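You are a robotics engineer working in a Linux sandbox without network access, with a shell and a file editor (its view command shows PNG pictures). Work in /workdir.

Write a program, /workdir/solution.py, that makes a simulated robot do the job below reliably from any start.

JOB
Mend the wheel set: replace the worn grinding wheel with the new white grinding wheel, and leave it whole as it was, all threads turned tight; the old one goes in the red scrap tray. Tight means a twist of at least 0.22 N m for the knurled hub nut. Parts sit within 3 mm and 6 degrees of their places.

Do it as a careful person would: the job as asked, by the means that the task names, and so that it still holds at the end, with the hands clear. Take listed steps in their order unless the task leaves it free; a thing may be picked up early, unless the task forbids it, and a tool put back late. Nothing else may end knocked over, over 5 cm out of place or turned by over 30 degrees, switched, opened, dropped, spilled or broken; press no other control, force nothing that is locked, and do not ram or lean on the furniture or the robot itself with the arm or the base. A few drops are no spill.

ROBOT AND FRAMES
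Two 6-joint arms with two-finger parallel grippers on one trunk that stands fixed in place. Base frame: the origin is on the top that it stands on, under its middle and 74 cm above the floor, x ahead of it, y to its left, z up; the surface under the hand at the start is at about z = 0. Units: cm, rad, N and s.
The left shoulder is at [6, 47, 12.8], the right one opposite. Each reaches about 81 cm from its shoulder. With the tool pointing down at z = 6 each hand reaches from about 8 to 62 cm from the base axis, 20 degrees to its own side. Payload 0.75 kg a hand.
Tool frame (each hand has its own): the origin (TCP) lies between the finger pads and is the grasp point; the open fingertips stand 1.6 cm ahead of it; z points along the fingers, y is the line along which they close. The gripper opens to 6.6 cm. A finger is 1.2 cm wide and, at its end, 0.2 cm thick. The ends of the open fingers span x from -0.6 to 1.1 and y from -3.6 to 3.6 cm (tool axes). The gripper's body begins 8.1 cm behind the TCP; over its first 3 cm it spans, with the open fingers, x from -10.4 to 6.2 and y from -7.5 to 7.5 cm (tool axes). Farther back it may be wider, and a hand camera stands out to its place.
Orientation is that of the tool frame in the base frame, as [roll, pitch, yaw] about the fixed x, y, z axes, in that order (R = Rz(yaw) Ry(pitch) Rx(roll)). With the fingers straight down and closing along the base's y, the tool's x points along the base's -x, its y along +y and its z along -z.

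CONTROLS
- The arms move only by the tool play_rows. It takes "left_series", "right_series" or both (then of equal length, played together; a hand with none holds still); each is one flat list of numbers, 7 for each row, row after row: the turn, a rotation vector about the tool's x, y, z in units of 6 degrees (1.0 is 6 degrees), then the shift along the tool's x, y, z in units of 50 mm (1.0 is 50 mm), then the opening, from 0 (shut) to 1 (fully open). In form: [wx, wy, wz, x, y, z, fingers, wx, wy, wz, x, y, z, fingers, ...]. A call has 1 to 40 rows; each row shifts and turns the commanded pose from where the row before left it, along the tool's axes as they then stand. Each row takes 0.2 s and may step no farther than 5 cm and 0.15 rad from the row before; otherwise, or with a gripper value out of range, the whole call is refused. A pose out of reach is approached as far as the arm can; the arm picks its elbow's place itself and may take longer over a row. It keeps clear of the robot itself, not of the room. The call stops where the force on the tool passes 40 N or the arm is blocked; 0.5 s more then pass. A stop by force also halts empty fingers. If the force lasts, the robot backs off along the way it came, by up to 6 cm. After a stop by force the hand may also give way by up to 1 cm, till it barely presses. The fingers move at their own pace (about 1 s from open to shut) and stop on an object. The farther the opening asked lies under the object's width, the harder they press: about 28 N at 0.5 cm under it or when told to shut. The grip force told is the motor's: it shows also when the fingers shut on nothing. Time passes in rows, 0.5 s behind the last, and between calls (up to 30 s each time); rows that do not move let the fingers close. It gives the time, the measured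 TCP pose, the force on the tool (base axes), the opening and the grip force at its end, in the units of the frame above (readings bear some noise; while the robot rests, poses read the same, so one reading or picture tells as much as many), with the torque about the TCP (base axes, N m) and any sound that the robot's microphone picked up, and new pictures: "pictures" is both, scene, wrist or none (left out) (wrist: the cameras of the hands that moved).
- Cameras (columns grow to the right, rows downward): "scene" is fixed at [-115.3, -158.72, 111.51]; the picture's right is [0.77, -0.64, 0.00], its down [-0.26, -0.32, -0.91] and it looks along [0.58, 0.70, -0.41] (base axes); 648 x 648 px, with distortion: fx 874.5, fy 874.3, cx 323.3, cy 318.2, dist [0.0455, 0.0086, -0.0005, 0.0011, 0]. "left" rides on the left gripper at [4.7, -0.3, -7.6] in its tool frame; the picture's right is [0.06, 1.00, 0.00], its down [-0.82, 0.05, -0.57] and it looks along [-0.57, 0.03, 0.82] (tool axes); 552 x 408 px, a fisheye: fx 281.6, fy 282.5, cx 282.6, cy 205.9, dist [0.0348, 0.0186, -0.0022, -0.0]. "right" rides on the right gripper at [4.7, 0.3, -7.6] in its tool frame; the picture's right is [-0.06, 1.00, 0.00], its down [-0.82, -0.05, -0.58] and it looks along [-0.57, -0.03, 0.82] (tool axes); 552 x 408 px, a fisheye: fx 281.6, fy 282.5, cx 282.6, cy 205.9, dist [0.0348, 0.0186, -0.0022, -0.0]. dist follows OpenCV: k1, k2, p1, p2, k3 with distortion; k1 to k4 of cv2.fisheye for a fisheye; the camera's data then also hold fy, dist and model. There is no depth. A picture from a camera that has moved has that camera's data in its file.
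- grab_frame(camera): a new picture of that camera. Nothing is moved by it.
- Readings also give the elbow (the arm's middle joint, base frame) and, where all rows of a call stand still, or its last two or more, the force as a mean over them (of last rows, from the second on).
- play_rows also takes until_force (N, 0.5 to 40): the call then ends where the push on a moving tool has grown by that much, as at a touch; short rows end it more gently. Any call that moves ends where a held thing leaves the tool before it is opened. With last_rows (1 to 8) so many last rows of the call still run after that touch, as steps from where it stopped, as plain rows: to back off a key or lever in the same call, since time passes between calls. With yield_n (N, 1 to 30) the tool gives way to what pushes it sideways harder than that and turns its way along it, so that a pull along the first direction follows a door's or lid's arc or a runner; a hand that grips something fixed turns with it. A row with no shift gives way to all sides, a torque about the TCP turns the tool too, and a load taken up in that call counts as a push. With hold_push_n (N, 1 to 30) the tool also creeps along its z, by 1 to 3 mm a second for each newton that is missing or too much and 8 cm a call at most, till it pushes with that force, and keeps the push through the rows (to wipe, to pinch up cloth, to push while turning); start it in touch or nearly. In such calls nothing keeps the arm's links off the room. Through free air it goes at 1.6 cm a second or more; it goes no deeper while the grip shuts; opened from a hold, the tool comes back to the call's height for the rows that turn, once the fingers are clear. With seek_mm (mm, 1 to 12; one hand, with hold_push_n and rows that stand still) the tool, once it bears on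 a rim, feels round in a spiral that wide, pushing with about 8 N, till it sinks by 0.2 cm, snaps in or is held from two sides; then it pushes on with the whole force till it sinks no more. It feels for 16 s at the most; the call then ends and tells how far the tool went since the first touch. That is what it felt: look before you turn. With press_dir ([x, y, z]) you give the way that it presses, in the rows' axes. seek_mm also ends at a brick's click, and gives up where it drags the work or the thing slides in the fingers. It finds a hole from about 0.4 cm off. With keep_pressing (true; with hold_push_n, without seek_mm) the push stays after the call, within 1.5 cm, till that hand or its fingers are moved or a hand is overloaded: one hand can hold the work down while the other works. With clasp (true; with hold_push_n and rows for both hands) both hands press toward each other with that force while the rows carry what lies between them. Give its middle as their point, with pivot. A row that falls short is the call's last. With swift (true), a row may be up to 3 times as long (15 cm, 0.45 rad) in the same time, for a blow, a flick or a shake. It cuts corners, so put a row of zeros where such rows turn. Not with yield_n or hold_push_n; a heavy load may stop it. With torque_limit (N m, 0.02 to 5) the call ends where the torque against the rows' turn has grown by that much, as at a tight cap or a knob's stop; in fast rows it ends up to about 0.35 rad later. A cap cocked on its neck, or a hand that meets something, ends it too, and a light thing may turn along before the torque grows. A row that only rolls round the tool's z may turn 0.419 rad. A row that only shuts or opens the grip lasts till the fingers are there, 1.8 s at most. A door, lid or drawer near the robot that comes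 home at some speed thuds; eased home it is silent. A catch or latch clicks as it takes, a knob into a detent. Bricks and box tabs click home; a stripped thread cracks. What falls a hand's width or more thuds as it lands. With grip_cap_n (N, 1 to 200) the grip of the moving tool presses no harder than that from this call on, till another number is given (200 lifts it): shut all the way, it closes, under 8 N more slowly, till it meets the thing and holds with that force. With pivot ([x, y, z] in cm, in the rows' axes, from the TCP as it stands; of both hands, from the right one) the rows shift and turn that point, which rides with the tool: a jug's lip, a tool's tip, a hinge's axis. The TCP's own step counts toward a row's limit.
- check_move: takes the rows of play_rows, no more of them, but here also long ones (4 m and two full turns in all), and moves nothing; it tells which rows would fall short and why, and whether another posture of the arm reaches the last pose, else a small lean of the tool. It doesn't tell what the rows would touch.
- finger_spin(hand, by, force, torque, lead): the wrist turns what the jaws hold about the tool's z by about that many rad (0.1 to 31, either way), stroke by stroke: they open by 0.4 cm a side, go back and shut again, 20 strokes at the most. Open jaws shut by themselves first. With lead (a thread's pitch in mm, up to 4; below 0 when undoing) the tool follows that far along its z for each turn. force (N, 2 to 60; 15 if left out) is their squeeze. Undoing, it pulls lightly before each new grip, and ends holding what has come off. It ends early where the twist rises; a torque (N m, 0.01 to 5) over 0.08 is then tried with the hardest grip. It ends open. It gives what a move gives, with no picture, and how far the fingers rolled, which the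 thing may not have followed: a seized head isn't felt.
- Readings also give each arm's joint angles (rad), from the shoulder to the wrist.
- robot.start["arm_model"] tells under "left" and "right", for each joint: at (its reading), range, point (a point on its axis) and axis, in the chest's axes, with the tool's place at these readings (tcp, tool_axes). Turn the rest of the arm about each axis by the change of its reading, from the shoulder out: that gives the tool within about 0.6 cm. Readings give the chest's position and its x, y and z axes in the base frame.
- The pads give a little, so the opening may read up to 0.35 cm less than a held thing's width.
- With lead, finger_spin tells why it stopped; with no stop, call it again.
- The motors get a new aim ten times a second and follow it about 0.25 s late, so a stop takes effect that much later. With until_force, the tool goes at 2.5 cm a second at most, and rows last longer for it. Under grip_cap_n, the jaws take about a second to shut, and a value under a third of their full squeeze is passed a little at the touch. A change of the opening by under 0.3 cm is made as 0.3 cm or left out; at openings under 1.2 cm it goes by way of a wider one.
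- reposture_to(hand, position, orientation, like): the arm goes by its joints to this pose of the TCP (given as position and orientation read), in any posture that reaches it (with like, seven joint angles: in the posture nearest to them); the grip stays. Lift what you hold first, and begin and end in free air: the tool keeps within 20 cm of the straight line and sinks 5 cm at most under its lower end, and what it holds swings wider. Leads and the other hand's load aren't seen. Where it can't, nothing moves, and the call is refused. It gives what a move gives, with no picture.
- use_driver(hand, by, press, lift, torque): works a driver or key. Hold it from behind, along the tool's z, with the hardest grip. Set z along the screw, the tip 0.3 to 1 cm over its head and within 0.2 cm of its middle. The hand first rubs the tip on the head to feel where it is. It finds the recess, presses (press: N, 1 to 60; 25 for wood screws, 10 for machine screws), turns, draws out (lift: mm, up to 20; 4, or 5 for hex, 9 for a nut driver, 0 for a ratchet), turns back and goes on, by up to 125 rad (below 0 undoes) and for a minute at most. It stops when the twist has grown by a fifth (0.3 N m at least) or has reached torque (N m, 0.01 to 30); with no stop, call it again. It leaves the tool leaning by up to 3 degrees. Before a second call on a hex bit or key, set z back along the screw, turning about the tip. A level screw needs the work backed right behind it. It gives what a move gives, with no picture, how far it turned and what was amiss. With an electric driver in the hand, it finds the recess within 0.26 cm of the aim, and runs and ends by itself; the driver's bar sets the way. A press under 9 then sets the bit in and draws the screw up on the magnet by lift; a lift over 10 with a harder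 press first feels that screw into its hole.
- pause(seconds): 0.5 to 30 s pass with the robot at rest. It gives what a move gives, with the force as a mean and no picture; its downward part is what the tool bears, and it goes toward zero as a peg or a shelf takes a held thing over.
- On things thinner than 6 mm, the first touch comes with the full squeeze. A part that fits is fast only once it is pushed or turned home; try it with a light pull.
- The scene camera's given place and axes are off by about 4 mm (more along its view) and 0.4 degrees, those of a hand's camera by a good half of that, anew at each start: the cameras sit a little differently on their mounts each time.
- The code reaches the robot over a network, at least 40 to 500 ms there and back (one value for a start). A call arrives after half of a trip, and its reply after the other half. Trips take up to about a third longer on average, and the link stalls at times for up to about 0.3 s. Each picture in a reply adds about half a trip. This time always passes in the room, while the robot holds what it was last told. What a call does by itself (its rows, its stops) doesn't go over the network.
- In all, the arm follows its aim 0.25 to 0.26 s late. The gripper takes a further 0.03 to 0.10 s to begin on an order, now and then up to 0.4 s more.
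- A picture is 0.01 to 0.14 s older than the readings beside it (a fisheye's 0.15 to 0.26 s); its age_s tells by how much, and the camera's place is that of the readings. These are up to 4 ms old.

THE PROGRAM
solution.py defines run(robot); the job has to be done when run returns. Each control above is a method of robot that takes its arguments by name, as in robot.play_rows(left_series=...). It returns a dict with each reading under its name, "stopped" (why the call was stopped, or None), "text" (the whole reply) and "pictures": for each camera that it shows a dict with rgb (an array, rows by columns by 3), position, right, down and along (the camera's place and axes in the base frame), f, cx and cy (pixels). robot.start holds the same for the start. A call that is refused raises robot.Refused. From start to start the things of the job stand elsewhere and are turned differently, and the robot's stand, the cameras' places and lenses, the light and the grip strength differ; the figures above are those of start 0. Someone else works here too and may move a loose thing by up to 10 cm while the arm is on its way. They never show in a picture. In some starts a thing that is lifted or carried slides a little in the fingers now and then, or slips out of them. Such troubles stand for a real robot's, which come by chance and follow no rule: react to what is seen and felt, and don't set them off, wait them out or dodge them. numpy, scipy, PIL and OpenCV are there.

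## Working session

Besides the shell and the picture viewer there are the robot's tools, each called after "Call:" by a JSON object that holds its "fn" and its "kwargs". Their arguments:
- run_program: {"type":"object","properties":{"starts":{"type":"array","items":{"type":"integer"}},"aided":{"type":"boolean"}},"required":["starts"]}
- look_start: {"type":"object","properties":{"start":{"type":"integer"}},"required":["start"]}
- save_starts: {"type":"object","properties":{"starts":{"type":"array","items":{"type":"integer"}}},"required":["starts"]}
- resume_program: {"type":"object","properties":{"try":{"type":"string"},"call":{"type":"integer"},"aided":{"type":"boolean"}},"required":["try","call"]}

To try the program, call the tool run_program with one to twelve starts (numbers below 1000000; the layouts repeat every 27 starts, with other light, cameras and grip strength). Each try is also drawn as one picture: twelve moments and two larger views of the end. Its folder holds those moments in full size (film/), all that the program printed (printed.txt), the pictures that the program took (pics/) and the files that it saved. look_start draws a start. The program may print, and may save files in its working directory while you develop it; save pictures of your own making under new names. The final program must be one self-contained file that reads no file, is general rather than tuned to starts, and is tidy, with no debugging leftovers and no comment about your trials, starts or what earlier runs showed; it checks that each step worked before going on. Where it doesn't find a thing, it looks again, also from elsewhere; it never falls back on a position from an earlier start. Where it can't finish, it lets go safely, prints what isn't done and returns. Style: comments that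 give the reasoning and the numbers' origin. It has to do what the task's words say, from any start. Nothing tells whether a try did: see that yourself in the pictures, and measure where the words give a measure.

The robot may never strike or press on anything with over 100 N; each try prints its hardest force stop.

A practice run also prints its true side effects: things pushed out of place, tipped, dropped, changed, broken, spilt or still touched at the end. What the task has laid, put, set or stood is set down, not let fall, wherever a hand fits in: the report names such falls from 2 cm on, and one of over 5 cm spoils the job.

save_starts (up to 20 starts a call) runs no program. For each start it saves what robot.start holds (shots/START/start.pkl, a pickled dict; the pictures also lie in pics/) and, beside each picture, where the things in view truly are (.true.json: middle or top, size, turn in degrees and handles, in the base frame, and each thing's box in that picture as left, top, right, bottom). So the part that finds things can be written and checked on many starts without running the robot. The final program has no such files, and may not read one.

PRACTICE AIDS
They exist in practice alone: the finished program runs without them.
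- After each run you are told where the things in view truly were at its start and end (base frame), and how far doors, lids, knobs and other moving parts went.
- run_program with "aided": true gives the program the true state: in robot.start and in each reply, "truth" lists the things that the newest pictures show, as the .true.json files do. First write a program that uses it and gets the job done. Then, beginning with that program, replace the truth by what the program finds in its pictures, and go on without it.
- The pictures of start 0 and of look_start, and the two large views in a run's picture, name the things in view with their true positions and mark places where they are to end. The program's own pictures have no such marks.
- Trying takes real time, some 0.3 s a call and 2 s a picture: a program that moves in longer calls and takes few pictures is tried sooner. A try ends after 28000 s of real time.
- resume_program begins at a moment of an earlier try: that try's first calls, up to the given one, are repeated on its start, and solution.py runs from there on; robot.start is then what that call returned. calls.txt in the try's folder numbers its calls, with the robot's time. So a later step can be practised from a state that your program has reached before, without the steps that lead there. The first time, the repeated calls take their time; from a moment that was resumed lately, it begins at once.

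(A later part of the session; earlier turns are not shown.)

View /workdir/runs/044_start157/film.png

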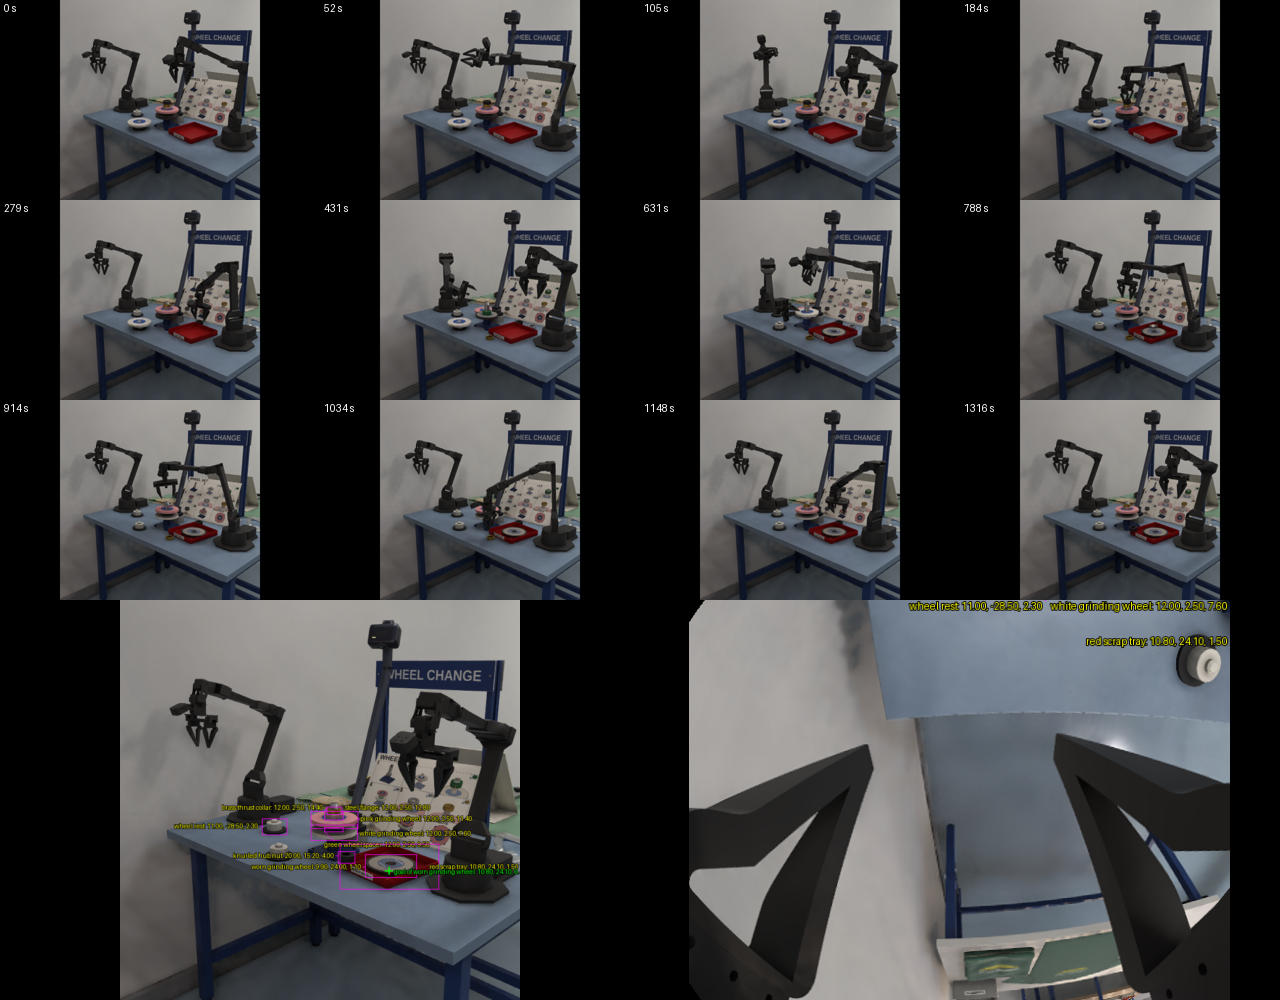

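```bash
cd /workdir; wc -l src/*; cat src/60_ways*
```

```text
   215 src/10_geometry.py
   182 src/20_things.py
   278 src/30_vision.py
   221 src/40_arm.py
   135 src/50_room.py
   329 src/60_ways.py
   183 src/70_survey.py
   310 src/80_handling.py
   178 src/90_job.py
  2031 total


# ---------------------------------------------------------------- ways to take and set down

TIPS = 1.6  # the fingertips stand this far ahead of the TCP
OVER_SPINDLE = SPINDLE_TIP + 1.7  # height of a part's foot when it is carried over the hub
THREAD_TOP = 15.75  # height of the nut's foot where it rests on the thread's first turn
LEANS = (0.45, -0.45, 0.8, -0.8)  # of the hand at a ring that stands where it can't be reached from straight above
STROKE = 2.85  # the last joint's range each way, less a margin


def from_above(part, foot):
    """Tool pose at a ring on the z axis. The fingertips end 0.3 cm over its foot; at the spacer higher,
    which keeps the gripper's body over the spindle's tip, and at a rest well over its plate."""
    return (foot + TIPS + {"spacer": 1.0, "rest": 1.4}.get(part.name, 0.3)) * UP, axes(-UP, heading(0))


def at_rim(height, tilt, back=0.0):
    """Tool pose at a wheel on the z axis, with a finger over and one under its rim: the wheel is too
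    wide for the gripper. The fingertips are at `height`; the hand points down by `tilt` degrees."""
    R = axes([-np.cos(np.radians(tilt)), 0, -np.sin(np.radians(tilt))], heading(np.pi / 2))
    return np.array([PINCH - TIPS + back, 0, height]) - TIPS * R[:, 2], R


def manoeuvre(part, on, foot, taking):
    """The poses that set a part down with its foot at a height on the z axis; backwards they take it.

    Returns the poses with the part (from over the place down to it), those of the empty hand
    from there on, and the fingers' gap for these."""
    base = on.name if on else "bench"
    if not part.is_wheel:
        over = from_above(part, OVER_SPINDLE if base == "hub" else foot + 6.5)
        # The nut is pressed onto its thread: one that is caught on the spindle's tip then lags by over 1 cm.
        last = 0.0 if taking else -0.2 if threaded(part, on) else 0.08
        return [over, from_above(part, foot + last)], [over], FULL_GAP
    middle, high = foot + part.height / 2, OVER_SPINDLE + part.height / 2
    if base == "hub" and taking and middle > 9:
        # On the way up the hand points up by as much as a wheel droops in the fingers, since a wheel
        # jams on the spindle at 5 degrees. The gap lets a finger in between the two wheels.
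        laden = [at_rim(high, -1.5), at_rim(middle + 0.6, -1.5), at_rim(middle + 0.05, 0)]
        return laden, [at_rim(middle + 0.1, 0.5, 4.2), at_rim(high, 10, 5)], 2.8
    if base == "hub" and taking:
        # The gripper's rail reaches 7.5 cm down at 9.7 cm behind the tips. At the lower wheel it takes
        # a tilt of 4.5 degrees to clear even the tray's floor, so the hand comes in steeply and levels late.
        laden = [at_rim(high, -1.5), at_rim(middle + 2.6, -1.5), at_rim(middle + 0.05, 4.5)]
        return laden, [at_rim(middle - 0.2, 20, 1.8), at_rim(middle, 30, 4.2), at_rim(high, 20, 5)], 2.8
    if base == "hub":
        # The lower wheel goes its last 2 cm on the lower finger as the gripper opens, so the hand stays level.
        low = max(middle + 0.1, 9.6)
        gap = FULL_GAP if low > middle + 1 else 2.7
        return [at_rim(high, 0), at_rim(low, 0)], [at_rim(low, 0, 4.5), at_rim(high, 10, 5)], gap
    if base == "rest":
        # At 14 degrees the rail clears the bench, and the wheel just touches the rest's far edge.
        return [at_rim(16, 14), at_rim(5.75, 14)], [at_rim(5.75, 14, 4.5), at_rim(17, 20, 5)], FULL_GAP
    # The wheel's far edge meets the tray's floor; the lower finger then lets the near edge down.
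    # That brings the wheel 2 to 3 cm toward the hand, so it is put in 2 cm beyond the middle.
    empty = [at_rim(3.9, 50, -2.6), at_rim(4.9, 50, 1.2), at_rim(17, 45, 4)]
    return [at_rim(16, 28, -1), at_rim(6.55, 28, -2)], empty, FULL_GAP


def smooth(chain, q):
    """Whether rows can follow joint paths: in range, with no jump and no straight wrist."""
    return ((chain.margin(q) > 0.04).all(-1) & (np.abs(q[..., 4]) > 0.22).all(-1)
            & (np.abs(np.diff(q, axis=-2)) < 0.5).all((-1, -2)))


def grip_width(part):
    return part.height if part.is_wheel else 2 * part.radius


def threaded(part, on):
    return part.name == "nut" and on is not None and on.name == "hub"


class Way:
    """A manoeuvre at a place, turned to a bearing. The `hold` is an angle of the hand on the part:
    at a wheel a half roll or none, at a ring its lean about the line between the pads."""

    def __init__(self, arm, part, on, place, taking, bearing, hold):
        self.arm, self.part, self.on, self.place = arm, part, on, np.array(place, float)
        self.taking, self.bearing, self.hold = taking, bearing, hold
        self.q, self.clearance = None, 0.0  # the postures along it and the room they leave, set by the planner
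        self.lay_out()

    def lay_out(self, in_hand=None):
        """Work out the poses, for a part that sits in the hand as meant or as measured."""
        laden, empty, self.gap = manoeuvre(self.part, self.on, self.place[2], self.taking)
        if self.part.is_wheel:
            (p, R), hold, shift = at_rim(self.part.height / 2, 0), about(2, self.hold), np.zeros(3)
        else:
            # The pads touch a ring 1 cm ahead of the TCP. A leaning fingertip's corner needs more height.
            (p, R), hold = from_above(self.part, 0), about(1, self.hold)
            shift = (1 - 0.35 * abs(self.hold)) * UP - hold @ UP
        turn = about(2, self.bearing)
        self.in_hand = -(p + R @ shift) @ R @ hold, (R @ hold).T
        poses = [(self.place * [1, 1, 0] + turn @ (p + R @ shift), turn @ R @ hold) for p, R in laden + empty]
        if in_hand is not None:
            # The part is round, so of its turn in the hand only the tilt of its axis matters.
            level = from_rotvec(np.cross(in_hand[1][:, 2], self.in_hand[1][:, 2]))
            poses = [(p + R @ (self.in_hand[0] - level @ in_hand[0]), R @ level) for p, R in poses]
        self.laden, self.empty = poses[:len(laden)], poses[len(laden):]
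        if in_hand is not None and not self.part.is_wheel:
            # A ring that sits high in the fingers is let go before their tips meet what it is put on.
            p, R = self.laden[-1]
            tips = p[2] + TIPS * R[2, 2] - 0.6 * abs(R[2, 0]) - self.part.radius * abs(R[2, 1])
            self.laden[-1] = p + max(min(self.place[2], SEATS["nut"]) + 0.1 - tips, 0) * UP, R


class Planner:
    """Chooses arm, bearing and path for bringing a part from one place to another."""

    def __init__(self, room):
        self.room = room
        self.failed = []  # ways that didn't work; those like them are the last to be chosen

    def clearance(self, arm, *arguments, **options):
        """Clearances with the idle arm at home, which is where it will be."""
        idle = self.room.other(arm)
        idle.claim = idle.home
        found = self.room.clearance(arm, *arguments, **options)
        idle.claim = None
        return found

    def ways(self, arm, part, on, place, taking, holds=None, bends=(1, -1)):
        """All ways of one arm at a place that keep clear of everything."""
        found, bearings = [], np.radians(np.arange(0, 360, 7.5 if part.is_wheel else 15))
        # A ring that has fallen into the tray can't be gripped where its walls or the worn wheel are in the way.
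        touching = self.room.group(on) if on and (part.is_wheel or on.name != "tray") else []
        turns = about(2, bearings)
        for hold in holds or ((0.0, np.pi) if part.is_wheel else (0.0,)):
            first = Way(arm, part, on, place * UP, taking, 0.0, hold)
            ps, Rs = between(first.laden + first.empty, 2.5, 0.15)
            count = len(between(first.laden, 2.5, 0.15)[0])
            for bend in bends:
                q = arm.chain.solve(place * [1, 1, 0] + ps @ np.swapaxes(turns, 1, 2), turns[:, None] @ Rs, bend)
                usable = np.flatnonzero(smooth(arm.chain, q))
                if not len(usable):
                    continue
                laden = self.clearance(arm, q[usable, :count], grip_width(part), touching, part)
                empty = self.clearance(arm, q[usable, count - 1:], first.gap, touching, part)
                if threaded(part, on):  # the hand turns all the way round there
                    spun = [np.r_[q[usable[0], count - 1, :5], spin] for spin in np.linspace(-STROKE, STROKE, 24)]
                    empty = np.minimum(empty, self.clearance(arm, spun, FULL_GAP, touching).min())
                for i, least in zip(usable, np.minimum(laden.min(1), empty.min(1))):
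                    if least > 0.3:
                        alike = sum(way.arm is arm and np.abs(way.q[0] - q[i, 0]).max() < 0.3 for way in self.failed)
                        found.append(Way(arm, part, on, place, taking, bearings[i], hold))
                        found[-1].q, found[-1].clearance = q[i], least - 1.2 * alike
        return found

    def carry(self, way, start):
        """Postures that bring the part from posture `start` to the beginning of a way, or None."""
        chain, part = way.arm.chain, way.part
        (p0, R0), (p1, R1) = chain.pose(start), chain.pose(way.q[0])
        aside, load = unit(np.cross(UP, p1 - p0)), load_spheres(part, *way.in_hand)
        steps = (1.8, 0.07) if part.is_wheel else (2.5, 0.12)
        for off, rise, share in itertools.product((0, 9, -9), (0, 4), (0.5, 0.25, 0.75)):
            via = p0 + share * (p1 - p0) + off * aside
            via[2] = max(p0[2], p1[2]) + rise
            poses = [(p0, R0), (via, R0 @ from_rotvec(share * to_rotvec(R0.T @ R1))), (p1, R1)]
            q = chain.solve(*between(poses, *steps), np.sign(start[4]))
            if smooth(chain, q):
                clear = self.clearance(way.arm, q, grip_width(part), carried=part, load=load)
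                if clear.min() > min(1.2, clear[0] - 0.15, clear[-1] - 0.15):
                    return q
        return None

    def pair(self, takes, puts):
        """The roomiest way to take and way to set down between which the part can be carried."""
        pairs = [(min(take.clearance, put.clearance) + 0.1 * (take.clearance + put.clearance)
                  - 0.25 * np.abs(take.q[0] - put.q[0]).max() - 0.05 * np.abs(take.q[-1] - take.arm.goal).max(),
                  take, put)
                 for take in takes for put in puts
                 if take.arm is put.arm and take.hold == put.hold and take.q[0, 4] * put.q[0, 4] > 0
                 and (take.part.name != "rest" or take.bearing == put.bearing)]  # a rest is not to be turned
        pairs.sort(key=lambda entry: -entry[0])
        # Neighbours in the list fail alike, so go on through it in growing strides.
        for i in np.unique(np.geomspace(1, len(pairs), 40).astype(int)) if pairs else ():
            _, take, put = pairs[i - 1]
            if self.carry(put, take.q[0]) is not None:
                return take, put
        return None

    def plan(self, part, on, place):
        """Ways to take a part where it is and to set it down at a place, or None."""
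        takes, puts = [], []
        for arm in self.room.arms:
            own = self.ways(arm, part, part.on, part.p, True)
            takes, puts = takes + own, puts + (self.ways(arm, part, on, place, False) if own else [])
        return self.pair(takes, puts)

    def onward(self, take, on, place):
        """A way to set down the part that was taken, from where the hand now is, or None."""
        arm = take.arm
        here = Way(arm, take.part, take.on, take.place, True, take.bearing, take.hold)
        here.q, here.clearance = arm.goal[None], GOOD
        ways = self.pair([here], self.ways(arm, take.part, on, place, False, (take.hold,), (arm.bend,)))
        return ways and ways[1]

    def rehearse(self, pink_rest):
        """Plan all moves of the wheels, with the pink one waiting on a certain rest.

        Returns the least clearance and the spheres that the hands will sweep; nothing is changed."""
        room, named = self.room, self.room.named
        things, (hub,), (tray,) = room.things, named("hub"), named("tray")
        (pink,), (worn,), (white,) = (named(colour + " wheel") for colour in ("pink", "worn", "white"))
        before = [(wheel, wheel.p, wheel.on) for wheel in (pink, worn, white)]
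        room.things = [thing for thing in things if thing.is_wheel or thing.on is not hub]
        least, swept = GOOD, []
        for wheel, on in ((pink, pink_rest), (worn, tray), (white, hub), (pink, hub)):
            ways = self.plan(wheel, on, place_on(wheel, on))
            if ways is None:
                least = 0.0
                break
            for way in ways:
                P, radii = arm_spheres(way.arm.chain, way.q, hand_spheres(way.gap))
                swept.append(np.column_stack([P.reshape(-1, 3), np.tile(radii, len(P))]))
                least = min(least, way.clearance)
            wheel.p, wheel.on = place_on(wheel, on), on
        for wheel, p, on in before:
            wheel.p, wheel.on = p, on
        room.things = things
        return least, np.vstack(swept) if swept else None

    def on_bench(self, P):
        """Those of some places that are sure to be on the bench.

        Its edge doesn't show against the floor, but it is a rectangle square to the robot,
        so it reaches at least as far each way as the things that stand on it."""
        feet = np.vstack([thing.p + circle(thing.radius, 0) for thing in self.room.things if thing.on is None])
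        return P[(P[:, 0] > feet[:, 0].min() + 3) & (P[:, 0] < feet[:, 0].max() - 3) & (np.abs(P[:, 1]) < 40)]

    def stands(self, rest):
        """Places for a rest, its own if possible and others 4 cm apart, at which a wheel on it touches nothing."""
        room, found = self.room, []
        P = np.vstack([rest.p, self.on_bench(grid(rest.p, 14.0, 1.0, 0)[:, :3])])
        skip = [rest] + room.named("leaflet")  # its block is oversize, and the hand's clearance keeps it off
        P = P[room.distance(P[:, None] + circle(7.5, ON_REST + 0.65, 48), skip).min(1) > 1.0]
        P = P[room.distance(P[:, None] + circle(4.5, 0.3), [rest]).min(1) > 0.0]
        for arm in room.arms:  # a wheel's far edge dips to 2.2 cm as it is set down
            P = P[base_distance(P[:, None] + circle(7.5, 2.2, 48), arm.chain.shoulder).min(1) > 0.6]
        for p in P[np.argsort(np.linalg.norm(P - rest.p, axis=1), kind="stable")]:
            found += [p] * all(np.linalg.norm(p - other) >= 4 for other in found)
        return found

    def waiting_place(self):
        """A free rest for the pink wheel, where that is to stand, and the room that the wheels' moves then need.

        A rest is only moved where the wheels can't be moved otherwise, or only with under 0.65 cm to spare."""
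        room, best, most = self.room, None, 0.0
        options = [(np.linalg.norm(p - rest.p), rest, p) for rest in room.named("rest")
                   if room.group(rest) == [rest] for p in self.stands(rest)]
        for shift, rest, place in sorted(options, key=lambda option: option[0])[:16]:
            if shift and most > 0.65:
                break
            if not shift or self.plan(rest, None, place):
                stands, rest.p = rest.p, place
                least, swept = self.rehearse(rest)
                rest.p = stands
                if least > most + 0.2 * (shift > 0):
                    best, most = (rest, place, swept), least
        if best is None:
            raise Trouble("the wheels cannot be moved without touching something")
        return best

    def spots(self, ring, keep_free):
        """Places (support, foot) for a ring that are clear of all things and of some spheres.

        Those on the bench come first, in order of their distance from the hub; the last resort is
        the top of a part that came off before it, and so goes back on after it."""
        room, (hub,) = self.room, self.room.named("hub")
        P = self.on_bench(grid(hub.p, 44, 2.0, 0)[:, :3])
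        P = P[np.min([room.distance(P + z * UP, [ring]) for z in (1, 4, 8)], 0) > ring.radius + 2.2]
        P = P[np.linalg.norm(P - room.named("tray")[0].p, axis=1) > 12]
        found = [(None, p) for p in P[np.argsort(np.linalg.norm(P - hub.p, axis=1))]]
        found += [(thing, place_on(ring, thing)) for thing in room.things
                  if SEATS.get(thing.name, 0) > SEATS[ring.name] and room.group(thing) == [thing]]
        return [(on, p) for on, p in found
                if (Thing(ring.name, p).distance(keep_free[:, :3]) - keep_free[:, 3]).min() > 1.5]

    def parking(self, ring, keep_free):
        """Ways to bring a ring to the first spot with room to spare, else to the roomiest; or None.

        The hand leans if it has to, but only toward a spot from which it can take the ring upright."""
        spots, best = self.spots(ring, keep_free), None
        for holds in ((0.0,), LEANS):
            takes = {arm: self.ways(arm, ring, ring.on, ring.p, True, holds) for arm in self.room.arms}
            for spot, arm in itertools.product(spots, filter(takes.get, takes)):
                most = best[1].clearance if best else 0.0
                if most > 2.0:
                    break
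                puts = [way for way in self.ways(arm, ring, *spot, False) if way.clearance > most]
                if puts and holds is LEANS:
                    puts = self.ways(arm, ring, *spot, False, {take.hold for take in takes[arm]})
                best = self.pair(takes[arm], [way for way in puts if way.clearance > most]) or best
            if best:
                return best
        return None

    def tipping(self, ring):
        """An arm, its first posture and its poses to tip over a ring that stands on its rim.

        The shut fingers push along the ring's axis near its top, toward the side with more room.
        They rise as they push, like the face that they touch; a level push only slides the ring."""
        room, options = self.room, []
        middle = ring.p + ring.R[:, 2] * ring.height / 2
        for push in (ring.R[:, 2], -ring.R[:, 2]):
            lands = middle + (ring.radius + ring.height / 2) * push
            free = min(room.distance(lands, [ring]), *(base_distance(lands, a.chain.shoulder) for a in room.arms))
            for arm, bearing, lean, bend in itertools.product(room.arms, range(0, 360, 30), (0.0, *LEANS), (1, -1)):
                R = axes(-UP, heading(np.radians(bearing))) @ about(1, lean)
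                touch = middle - ring.height / 2 * push + 0.4 * ring.radius * UP - TIPS * R[:, 2]
                poses = [(touch + along * push + up * UP, R) for along, up in ((-3.2, 6), (-3.2, -1.2), (3.2, 2.4))]
                down, across = (arm.chain.solve(*between(part), bend) for part in (poses[:2], poses[1:]))
                if smooth(arm.chain, np.vstack([down, across])):
                    least = min(self.clearance(arm, down, 0.0).min(),
                                self.clearance(arm, across, 0.0, carried=ring).min())
                    # A little chance in the choice keeps a second attempt from being the same.
                    merit = least + min(free, 8.0) - abs(lean) + 0.5 * room.random.random()
                    options += [(merit, arm, down[0], poses)] * bool(least > 0.5)
        if not options:
            raise Trouble(f"the {ring.name} stands on its rim where no hand can get at it")
        return max(options, key=lambda option: option[0])[1:]


def place_on(part, on):
    """Where a part's foot belongs on the hub, a rest, the tray or another part."""
    seat = THREAD_TOP if part.name == "nut" else SEATS[part.name]
    return on.p * [1, 1, 0] + {"hub": seat, "rest": ON_REST, "tray": IN_TRAY}.get(on.name, on.p[2] + on.height) * UP
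```

```bash
cd /workdir; cat src/90_job*
```

```text
# ---------------------------------------------------------------- the job

# Where a step brings its part, and that in words. The last two are only for a rest.
STEPS = {"aside": "taken off and laid aside", "rest": "laid on a free rest", "tray": "put in the scrap tray",
         "hub": "fitted on the hub", "away": "moved to where a hand has room", "back": "moved back to its place"}


class Job(Handler):
    """Takes the wheel set apart down to the worn wheel and builds it up again on the white one."""

    def __init__(self, robot):
        super().__init__(robot)
        self.to_do = [(name, "aside") for name in ("nut", "collar", "flange")]
        self.to_do += [("pink wheel", "rest"), ("spacer", "aside"), ("worn wheel", "tray")]
        self.to_do += [(name, "hub") for name in ("white wheel", "spacer", "pink wheel", "flange", "collar", "nut")]
        self.rest, self.rest_places = None, {}  # what the pink wheel waits on, and where that is to stand
        self.swept = None  # the room that the wheels' moves need
        self.origin = self.destination = None  # (support, foot) from and to which a part is being moved
        self.detour = False  # whether that destination is only a stop on the way

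    def prepare(self):
        """Find everything, and make sure that the wheels can be moved before anything is undone."""
        self.survey()
        self.rest, place, self.swept = self.planner.waiting_place()
        self.rest_places = {"away": place, "back": self.rest.p}
        shift = np.linalg.norm(place - self.rest.p)
        self.to_do[:0] = [("rest", "away")] * bool(shift)
        self.to_do += [("rest", "back")] * bool(shift > 3.0)  # up to 5 cm it counts as in its place

    def plan(self, part, where):
        """Ways to take a part and to set it down at its destination, or None."""
        if part is self.rest:
            return self.planner.plan(part, None, self.rest_places[where])
        if where == "aside":
            waiting = [np.r_[self.rest.p + 2 * UP, 7.8]] * (self.room.group(self.rest) == [self.rest])
            return self.planner.parking(part, np.vstack([self.swept] + waiting))
        on = self.rest if where == "rest" else self.room.named(where)[0]
        return self.planner.plan(part, on, place_on(part, on))

    def lying_places(self, part, step):
        """Where a part may have come to lie: what it would be on, and trials for a Search there."""
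        yield None, grid(self.hub.p, 45, step, 0)
        if part.name not in SEATS:
            return
        yield self.hub, grid(self.hub.p, 0, 1, [SEATS[part.name], SPINDLE_STEP, SPINDLE_TIP])
        for thing in self.room.things:
            if thing is not part and thing.name in ("tray", "rest", *SEATS):
                reach = thing.radius if thing.is_wheel or thing.name == "tray" else 1.5
                yield thing, grid(thing.p, reach, step, place_on(part, thing)[2])

    def locate(self, part):
        """Search for a part that has slipped or been shifted: first where it was, then all round."""
        room, last, views = self.room, part.p * [1, 1, 0], []
        step = min(part.radius / 5, 1.0)
        arms = sorted(self.arms, key=lambda arm: np.linalg.norm(arm.pose[0] - last))
        for attempt in range(10):
            target = last if attempt < 4 else self.hub.p + 20 * heading(2.4 * attempt)
            arm = arms[attempt % 2]
            self.go_home(room.other(arm))
            views += self.look_at(arm, target + 4 * UP, (30, 40), room.group(self.hub), views)
            if len(views) < 2:  # it takes two views to tell a height
                continue
            finds, part.R = [], np.eye(3)
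            for part.on, trials in self.lying_places(part, step):
                near = np.linalg.norm((trials[:, :3] - last)[:, :2], axis=1) < (14 if attempt < 4 else 60)
                found, score = self.search(views, part, trials[near], step)
                # Steel has look-alikes on the wheels, so of two finds the nearer one is favoured.
                merit = score and score - 0.01 * np.linalg.norm((found[:3] - last)[:2])
                finds.append((merit, found, score, part.on))
            _, found, score, part.on = max(finds, key=lambda find: find[0])
            if score >= FOUND / 2:  # a ring on its rim shows only that much of a lying one's marks
                part.p = found[:3]
                if self.stands_on_rim(part, views) or score >= FOUND:
                    return
        raise Trouble(f"the {part.name} is lost")

    def stands_on_rim(self, part, views):
        """Fit a part as lying and a ring also as standing on its rim, and keep the pose that fits better."""
        lying, p = self.fit(views, part), part.p
        if not part.is_wheel and part.on is not self.hub and part is not self.rest:
            part.R = about(1, np.pi / 2)
            trials = grid(p, 5.0, 0.6, p[2] + part.radius, np.arange(0, np.pi, 0.3))
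            found, score = self.search(views, part, trials, 0.6, 0.3)
            if score >= FOUND:
                part.p, part.R = found[:3], about(2, found[3]) @ part.R
                if self.fit(views, part, 0.3) > max(lying, 0.16):  # edges that are not there get up to 0.15
                    return True
        part.p, part.R = p, np.eye(3)
        return False

    def attempt(self, part, where):
        """Take a part, unless it is in the fingers, and set it down. Returns whether it has arrived."""
        if self.way is None:
            ways = self.plan(part, where)
            # A ring that has come to lie in a tight corner is first fetched out of it.
            self.detour = ways is None and where == "hub" and not part.is_wheel
            ways = self.plan(part, "aside") if self.detour else ways
            if ways is None:
                raise Mishap(f"no way was found to move the {part.name}")
            self.origin = part.on, place_on(part, part.on) if part.on is self.hub else part.p
            self.destination = ways[1].on, ways[1].place
            if not self.pick_up(ways[0]):
                return False
        self.set_down(*self.destination)
        return not self.detour

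    def bring(self, part, where):
        """Move a part to its destination, trying again by other ways after each mishap."""
        self.planner.failed, self.watched = [], []
        for _ in range(12):
            self.way = self.way if any(arm.held for arm in self.arms) else None
            try:
                if part.on_rim:
                    self.lay_flat(part)
                elif self.attempt(part, where):
                    return
                else:
                    continue
            except Mishap as mishap:
                print(f"Trying again, since {mishap}.")
                self.planner.failed += [self.way] * (self.way is not None)
            if not any(arm.held for arm in self.arms):
                self.locate(part)
                if self.has_arrived(part, where):
                    return
        raise Trouble(f"the {part.name} could not be brought to its place")

    def has_arrived(self, part, where):
        """Whether a part lies where it is wanted; the nut also has to be tightened there."""
        if part.on is None or part.on.name != where or part.name == "nut":
            return False
        miss = part.p - place_on(part, part.on)
        return abs(miss[2]) < 0.3 and np.linalg.norm(miss) < (4.0 if where == "tray" else 1.0)

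    def work(self):
        self.prepare()
        while self.to_do:
            name, where = self.to_do[0]
            self.bring(self.rest if name == "rest" else self.room.named(name)[0], where)
            self.to_do.pop(0)

    def withdraw(self):
        """Put down whatever is still held, and take the hands away."""
        for arm in self.arms:
            if arm.held:
                try:
                    self.set_down(*self.origin)
                except (Trouble, self.robot.Refused):
                    self.put_down_here(arm)
        for arm in self.arms:
            self.go_home(arm)

    def put_down_here(self, arm):
        """The last resort: lower the hand till the part rests on something, let go and draw back."""
        p, R = arm.chain.pose(arm.goal)
        for z in np.arange(p[2], 1.5, -0.8):
            if arm.held and not arm.ease((np.r_[p[:2], z], R)):
                break
        arm.held, arm.weight = None, 0.0
        arm.fingers(FULL_GAP, rows=8)
        back = arm.pose[0] - 5 * R[:, 2]
        arm.glide((back, R), (np.r_[back[:2], p[2]], R), step=0.8)


def run(robot):
    job = Job(robot)
    for stage in (job.work, job.withdraw):
        try:
            stage()
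        except Exception as trouble:  # whatever it is, the hands still have to let go safely
            print(f"Stopped: {trouble}.")
    for name, where in job.to_do:
        more = " and tightened" if (name, where) == ("nut", "hub") else ""
        print(f"Not done: the {name} has still to be {STEPS[where]}{more}.")
    if not job.to_do:
        print("The white wheel is on, the nut is tight and the worn wheel lies in the scrap tray.")
```

```bash
cd /workdir; cat src/80_handling*
```

```text
# ---------------------------------------------------------------- moving a part

# The nut's twist in N m as read, which includes up to 0.1 of the wrist's friction: what is aimed at,
# and what is still enough for the 0.22 that is asked.
TIGHT, TIGHT_ENOUGH = 0.5, 0.35


class Handler(Bench):
    """Takes parts and sets them down. A step that fails brings the hand back into free air
    and raises a Mishap."""

    def __init__(self, robot):
        super().__init__(robot)
        self.planner = Planner(self.room)
        self.way = None  # the one that is being followed
        self.watched = []  # views of the present part in the fingers; a further one is taken from elsewhere

    def refind(self, thing, views, reach=13.0):
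        """Follow a thing that may have been shifted. Returns whether the views show it."""
        turn = 0.2 if thing.name == "tray" else 0.0
        step = min(thing.radius / 5, 1.5)
        trials = grid(thing.p, reach, step, thing.p[2], np.unique(turn * np.arange(-4, 5)))
        found, score = self.search(views, thing, trials, step, turn)
        if score < FOUND:
            return False
        thing.p, thing.R = found[:3], about(2, found[3]) @ thing.R
        self.fit(views, thing, turn / 2)
        return True

    def holds(self, arm):
        """Whether the part is still between the fingers. Notes where that puts it."""
        part, (p, R) = arm.held, arm.pose
        part.p, part.R = p + R @ arm.in_hand[0], R @ arm.in_hand[1]
        if arm.gap < grip_width(part) - 0.45:  # the pads give by up to 0.35 cm
            arm.held, arm.weight = None, 0.0
        return arm.held is not None

    def check_grip(self, way, low=False):
        """Make sure of the part. If it is lost while the hand is `low` at its place, the hand rises."""
        if not self.holds(way.arm):
            if low:
                way.arm.fingers(way.arm.gap if way.part.is_wheel else FULL_GAP)
                way.arm.glide(way.laden[0], step=0.8)
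            way.arm.fingers(FULL_GAP)  # shut fingers hide much of the camera's view
            raise Mishap(f"the {way.part.name} is not in the fingers")

    def measure_grip(self, way, views):
        """See how the part sits in the fingers, since it shifts there as it is gripped and carried."""
        self.check_grip(way)
        arm, part, things = way.arm, way.part, self.room.things
        p, R = arm.pose
        if part.is_wheel:
            trials = grid(np.zeros(3), 3.0, 0.5, 0)
            trials[:, :3] = part.p + trials[:, :3] @ part.R.T
            found, score = Search(views, part, things).best(trials, 0.5) if views else (None, 0.0)
            if score < FOUND:
                raise Mishap(f"the {part.name} does not show in the fingers")
            part.p = found[:3]
            adjust(views, things, [([part], [0.5, 0.5, 0.2, 0.05, 0.05, 0])], slack=(0.15, 0.004))
        else:
            # A ring may have slid toward the fingertips or turned about the line between the pads,
            # so the fit starts from several such poses.
            pads, fits = p + 0.8 * R[:, 2], []
            meant = p + R @ way.in_hand[0], R @ way.in_hand[1]
            for slide, tilt in itertools.product((0.0, 0.7, 1.4), (0.0, -0.25, 0.25)):
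                turn = from_rotvec(tilt * R[:, 1])
                part.p, part.R = pads + turn @ (meant[0] + slide * R[:, 2] - pads), turn @ meant[1]
                edges, = adjust(views, [part], [([part], [0.4, 0.4, 0.4, 0.08, 0.08, 0])],
                                reaches=(16, 10, 6, 3) if slide or tilt else (6, 4, 3))
                # Its foot's edge is easily taken for its top's, which puts it farther along the line of
                # sight. Its weight can't have moved it sideways like that, so such a fit counts for less.
                aside = (part.p + part.R[:, 2] * part.height / 2 - pads) @ np.cross(R[:, 1], UP)
                tilt = np.linalg.norm(np.cross(part.R[:, 2], meant[1][:, 2]))
                fits.append((edges.weight.mean() * (1 - tilt / 1.5) * np.exp(-2 * aside ** 2), tilt, part.p, part.R))
            _, tilt, part.p, part.R = max(fits, key=lambda fit: fit[0])
            # Shading on a ring's walls feigns a tilt of up to 0.14 rad, so only a larger one is believed.
            if tilt < 0.14:
                part.R = meant[1]
                adjust(views, things, [([part], [0.4, 0.4, 0.3, 0, 0, 0])], reaches=(6, 4, 3))
        arm.in_hand = R.T @ (part.p - p), R.T @ part.R

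    def pick_up(self, way):
        """Take a part and lift it clear. Returns False, with nothing touched, if it has been shifted."""
        self.way, arm, part = way, way.arm, way.part
        self.go_home(self.room.other(arm))
        self.travel(arm, way.q[-1])
        arm.fingers(FULL_GAP)
        if part.on is not self.hub:
            if not self.refind(part, [arm.look(self.room)]):
                raise Mishap(f"the {part.name} is not where it was")
            if np.linalg.norm(part.p - way.place) > 1.0:
                for thing in self.room.under(part):  # what bears it has been shifted along
                    thing.p = np.r_[part.p[:2], thing.p[2]]
                return False
        way.place = part.p
        way.lay_out()
        if not arm.allows(arm.line(way.empty[::-1] + way.laden[::-1]), way.gap):
            raise Mishap(f"the robot will not let its hand go to the {part.name} that way")
        self.reach_in(way)
        if threaded(part, part.on):
            self.unscrew(way)
        self.lift(way)
        return True

    def reach_in(self, way):
        arm, (p, R) = way.arm, way.laden[-1]
        if way.gap < FULL_GAP:
            arm.fingers(way.gap)
        # Stop short first: beside a wheel's rim, or with the fingertips just over a ring. Then put
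        # the tips in by only so much that a finger which lands on the part doesn't press hard.
        near = way.empty[-2::-1] if way.part.is_wheel else [(p + (way.part.height + 0.3) * UP, R)]
        poses = list(zip(*between(near + [(p, R)], 0.4, 0.025)))
        first = next(i for i, pose in enumerate(poses) if np.linalg.norm(pose[0] - poses[0][0]) > 1.3)
        arm.settle(poses[0])
        if not (arm.ease(*poses[1:first + 1]) and arm.ease(*poses[first:])):
            arm.glide(*near[::-1], way.empty[-1], step=0.8)
            raise Mishap(f"the fingers did not get round the {way.part.name}")
        arm.settle()

    def lift(self, way):
        arm, part = way.arm, way.part
        if part.is_wheel and part.on is not self.hub:
            arm.weight = 0.3 * WHEEL_WEIGHT  # the lower finger tips the wheel up as it closes
            arm.fingers(1.5, rows=5)
        arm.fingers(0.0)
        arm.held, arm.in_hand = part, way.in_hand
        if self.holds(arm) and arm.gap < grip_width(part) + 0.45:
            arm.weight = WHEEL_WEIGHT if part.is_wheel else 0.0
            # On the spindle a short pull first, and then one of 4 cm at a time, shows a jam before it is forced.
            poses = list(zip(*between(way.laden[::-1], 0.4, 0.02)))[1:]
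            stages = np.r_[0, 3, np.arange(9, len(poses) - 3, 10 if part.on is self.hub else 99), len(poses)]
            for first, last in zip(stages, stages[1:]):
                risen = arm.ease(*poses[first:last], give=0.8)
                self.check_grip(way, low=True)
                if not risen:
                    arm.ease(way.laden[-1])
                    break
            else:
                part.on = None
                return
        part.p, part.R = way.place, np.eye(3)
        self.let_go(way)
        raise Mishap(f"the {part.name} did not come up")

    def let_go(self, way):
        """Open the fingers, at a wheel so slowly that the lower one lets it down, and draw back."""
        arm = way.arm
        arm.held, arm.weight = None, 0.4 * arm.weight
        arm.fingers(way.gap, rows=int(1.5 * max(way.gap - arm.gap, 0)) + 1 if way.part.is_wheel else 1)
        arm.weight = 0.0
        if way.part.is_wheel:
            arm.glide(*way.empty[:-1], step=0.45, turn=0.04)
        arm.glide(way.empty[-1])

    def watch(self, way):
        """Views of the part in the fingers and of its place. A hand sees a ring that it holds from
        above, but a wheel only edge on, so there the other hand has to look."""
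        arm, part = way.arm, way.part
        if not part.is_wheel:
            return [arm.look(self.room)]
        arm.rest()
        arm.claim = way.q
        try:
            views = self.look_at(self.room.other(arm), part.p - 3 * UP, (26, 34, 42),
                                 [part] + self.room.group(way.on), self.watched,
                                 way.on if way.on.name == "rest" else None)
        finally:
            arm.claim = None
        self.watched += views
        return views

    def carry(self, on, place):
        """Bring the held part over its place, following a rest or tray that has been shifted.

        Returns the way to set it down and the views taken there."""
        arm, part = self.way.arm, self.way.part
        for _ in range(4):
            self.go_home(self.room.other(arm))
            way = self.planner.onward(self.way, on, place)
            if way is None:
                raise Mishap(f"no way was found to carry the {part.name} to its place")
            self.way, path = way, self.planner.carry(way, arm.goal)
            if not arm.allows(np.vstack([path[::3], way.q]), way.gap):
                raise Mishap(f"the robot will not let its hand carry the {part.name} that way")
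            stopped = arm.play(path)
            self.check_grip(way)
            if stopped:
                raise Mishap(f"the {arm.side} arm was stopped: {stopped}")
            views = self.watch(way)
            self.measure_grip(way, views)
            if on is not None and on.name in ("rest", "tray"):
                if not self.refind(on, views):
                    raise Mishap(f"the {on.name} is not where it was")
                place = place_on(part, on)
            if np.linalg.norm(place - way.place) < 1.5:
                way.place = place
                return way, views
        raise Mishap(f"the {on.name} does not stay in its place")

    def lower(self, way, views):
        """Bring the held part down to its seat. Where it catches, lift it, look again and try anew."""
        for _ in range(3):
            way.lay_out(way.arm.in_hand)
            down = self.descend(way)
            self.check_grip(way, low=True)
            if down:
                return
            way.arm.ease(way.laden[0])
            way.arm.rest()
            self.measure_grip(way, [views[0].arm.look(self.room)])
        raise Mishap(f"the {way.part.name} does not go down to its seat")

    def descend(self, way):
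        arm, (top, _), (p, R) = way.arm, way.laden[0], way.laden[-1]
        # On the spindle a part can catch on the tip and on the step under the thread.
        levels = [top + (foot - OVER_SPINDLE) * UP for foot in (SPINDLE_TIP, SPINDLE_STEP)
                  if way.on is self.hub and foot > way.place[2]]
        if arm.glide(((levels + [p])[0] + 1.2 * UP, R)):
            return False
        self.check_grip(way, low=True)
        arm.settle(within=0.17 if levels else 0.3)
        for level in levels:
            for width in (0.3, 0.5):
                passed = arm.wriggle(level + 0.15 * UP, level - 0.7 * UP, R, width)
                self.check_grip(way, low=True)
                if passed:
                    break
            else:
                return False
        if not levels:
            arm.weight *= 0.6  # the wheel's far side is borne from here on
        return arm.ease((p, R), give=0.55)

    def set_down(self, on, place):
        """Carry the held part to its place, set it down there and see that it stays."""
        way, views = self.carry(on, place)
        arm, part, place = way.arm, way.part, way.place
        self.lower(way, views)
        part.p, part.R, part.on = place, np.eye(3), on
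        tight = True
        if threaded(part, on):
            arm.held = None
            tight = self.screw_on(arm)
            part.p = place = self.hub.p + SEATS["nut"] * UP
        self.let_go(way)
        if not tight:
            raise Mishap("the nut did not run down its thread and tighten")
        if not self.refind(part, [views[0].arm.look(self.room)], reach=4.0):
            raise Mishap(f"the {part.name} does not show at its place")
        if np.linalg.norm(part.p - place) > {"hub": 0.5, "rest": 1.0, "tray": 3.5}.get(on and on.name, 2.0):
            raise Mishap(f"the {part.name} is not on its seat")
        if on is self.hub:
            part.p = place

    def lay_flat(self, ring):
        """Tip over a ring that has landed on its rim, so that it can be gripped from above."""
        arm, start, (over, beside, through) = self.planner.tipping(ring)
        self.go_home(self.room.other(arm))
        self.travel(arm, start)
        arm.fingers(0.0)
        for pose in zip(*between([over, beside, through], 1.3)):  # in short moves, so that a block is noticed early
            if not arm.ease(pose, give=0.6):
                break
        arm.glide((arm.chain.pose(arm.goal)[0] + 1.5 * UP, over[1]), over)
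        arm.fingers(FULL_GAP)

    def grip_nut(self, arm, spin):
        """Take a new grip on the nut with the wrist turned to an end of its range."""
        arm.fingers(6.2)
        arm.roll(spin)
        # At this height the fingers have the nut wherever it is on its 6 mm of thread.
        p = self.hub.p + from_above(Thing("nut", UP), SEATS["nut"])[0]
        arm.settle((p, axes(-UP, arm.pose[1][:, 0])), within=0.2)
        arm.fingers(0.0)

    def unscrew(self, way):
        """The nut has 4 to 4.6 turns of thread; six strokes make 5.4 turns."""
        arm, spin = way.arm, way.arm.spin
        for _ in range(6):
            self.grip_nut(arm, STROKE)
            arm.roll(-STROKE)
        arm.fingers(FULL_GAP)
        arm.roll(spin)
        way.place = way.part.p = place_on(way.part, self.hub)
        way.lay_out()
        arm.settle(way.laden[-1])

    def screw_on(self, arm):
        """Run the nut down under a light push and tighten it in small steps.

        Returns whether it got tight, and no earlier than at the end of its thread."""
        spin, turns, twist = arm.spin, 0.0, 0.0
        for _ in range(9):
            self.grip_nut(arm, -STROKE)
            p, R = arm.chain.pose(arm.goal)
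            arm.glide((p - 0.25 * UP, R))
            if arm.roll(STROKE, torque_limit=0.3):
                for _ in range(12):
                    if twist < TIGHT and arm.spin < STROKE:
                        arm.roll(arm.spin + 0.06)
                        twist = max(twist, arm.twist)
            turns += (arm.spin + STROKE) / (2 * np.pi)
            if twist > TIGHT_ENOUGH:
                break
        arm.fingers(FULL_GAP)
        arm.roll(spin)
        print(f"The nut went down by {turns:.1f} turns and took a twist of {twist:.2f} N m.")
        return twist > TIGHT_ENOUGH and turns > 3.3
```

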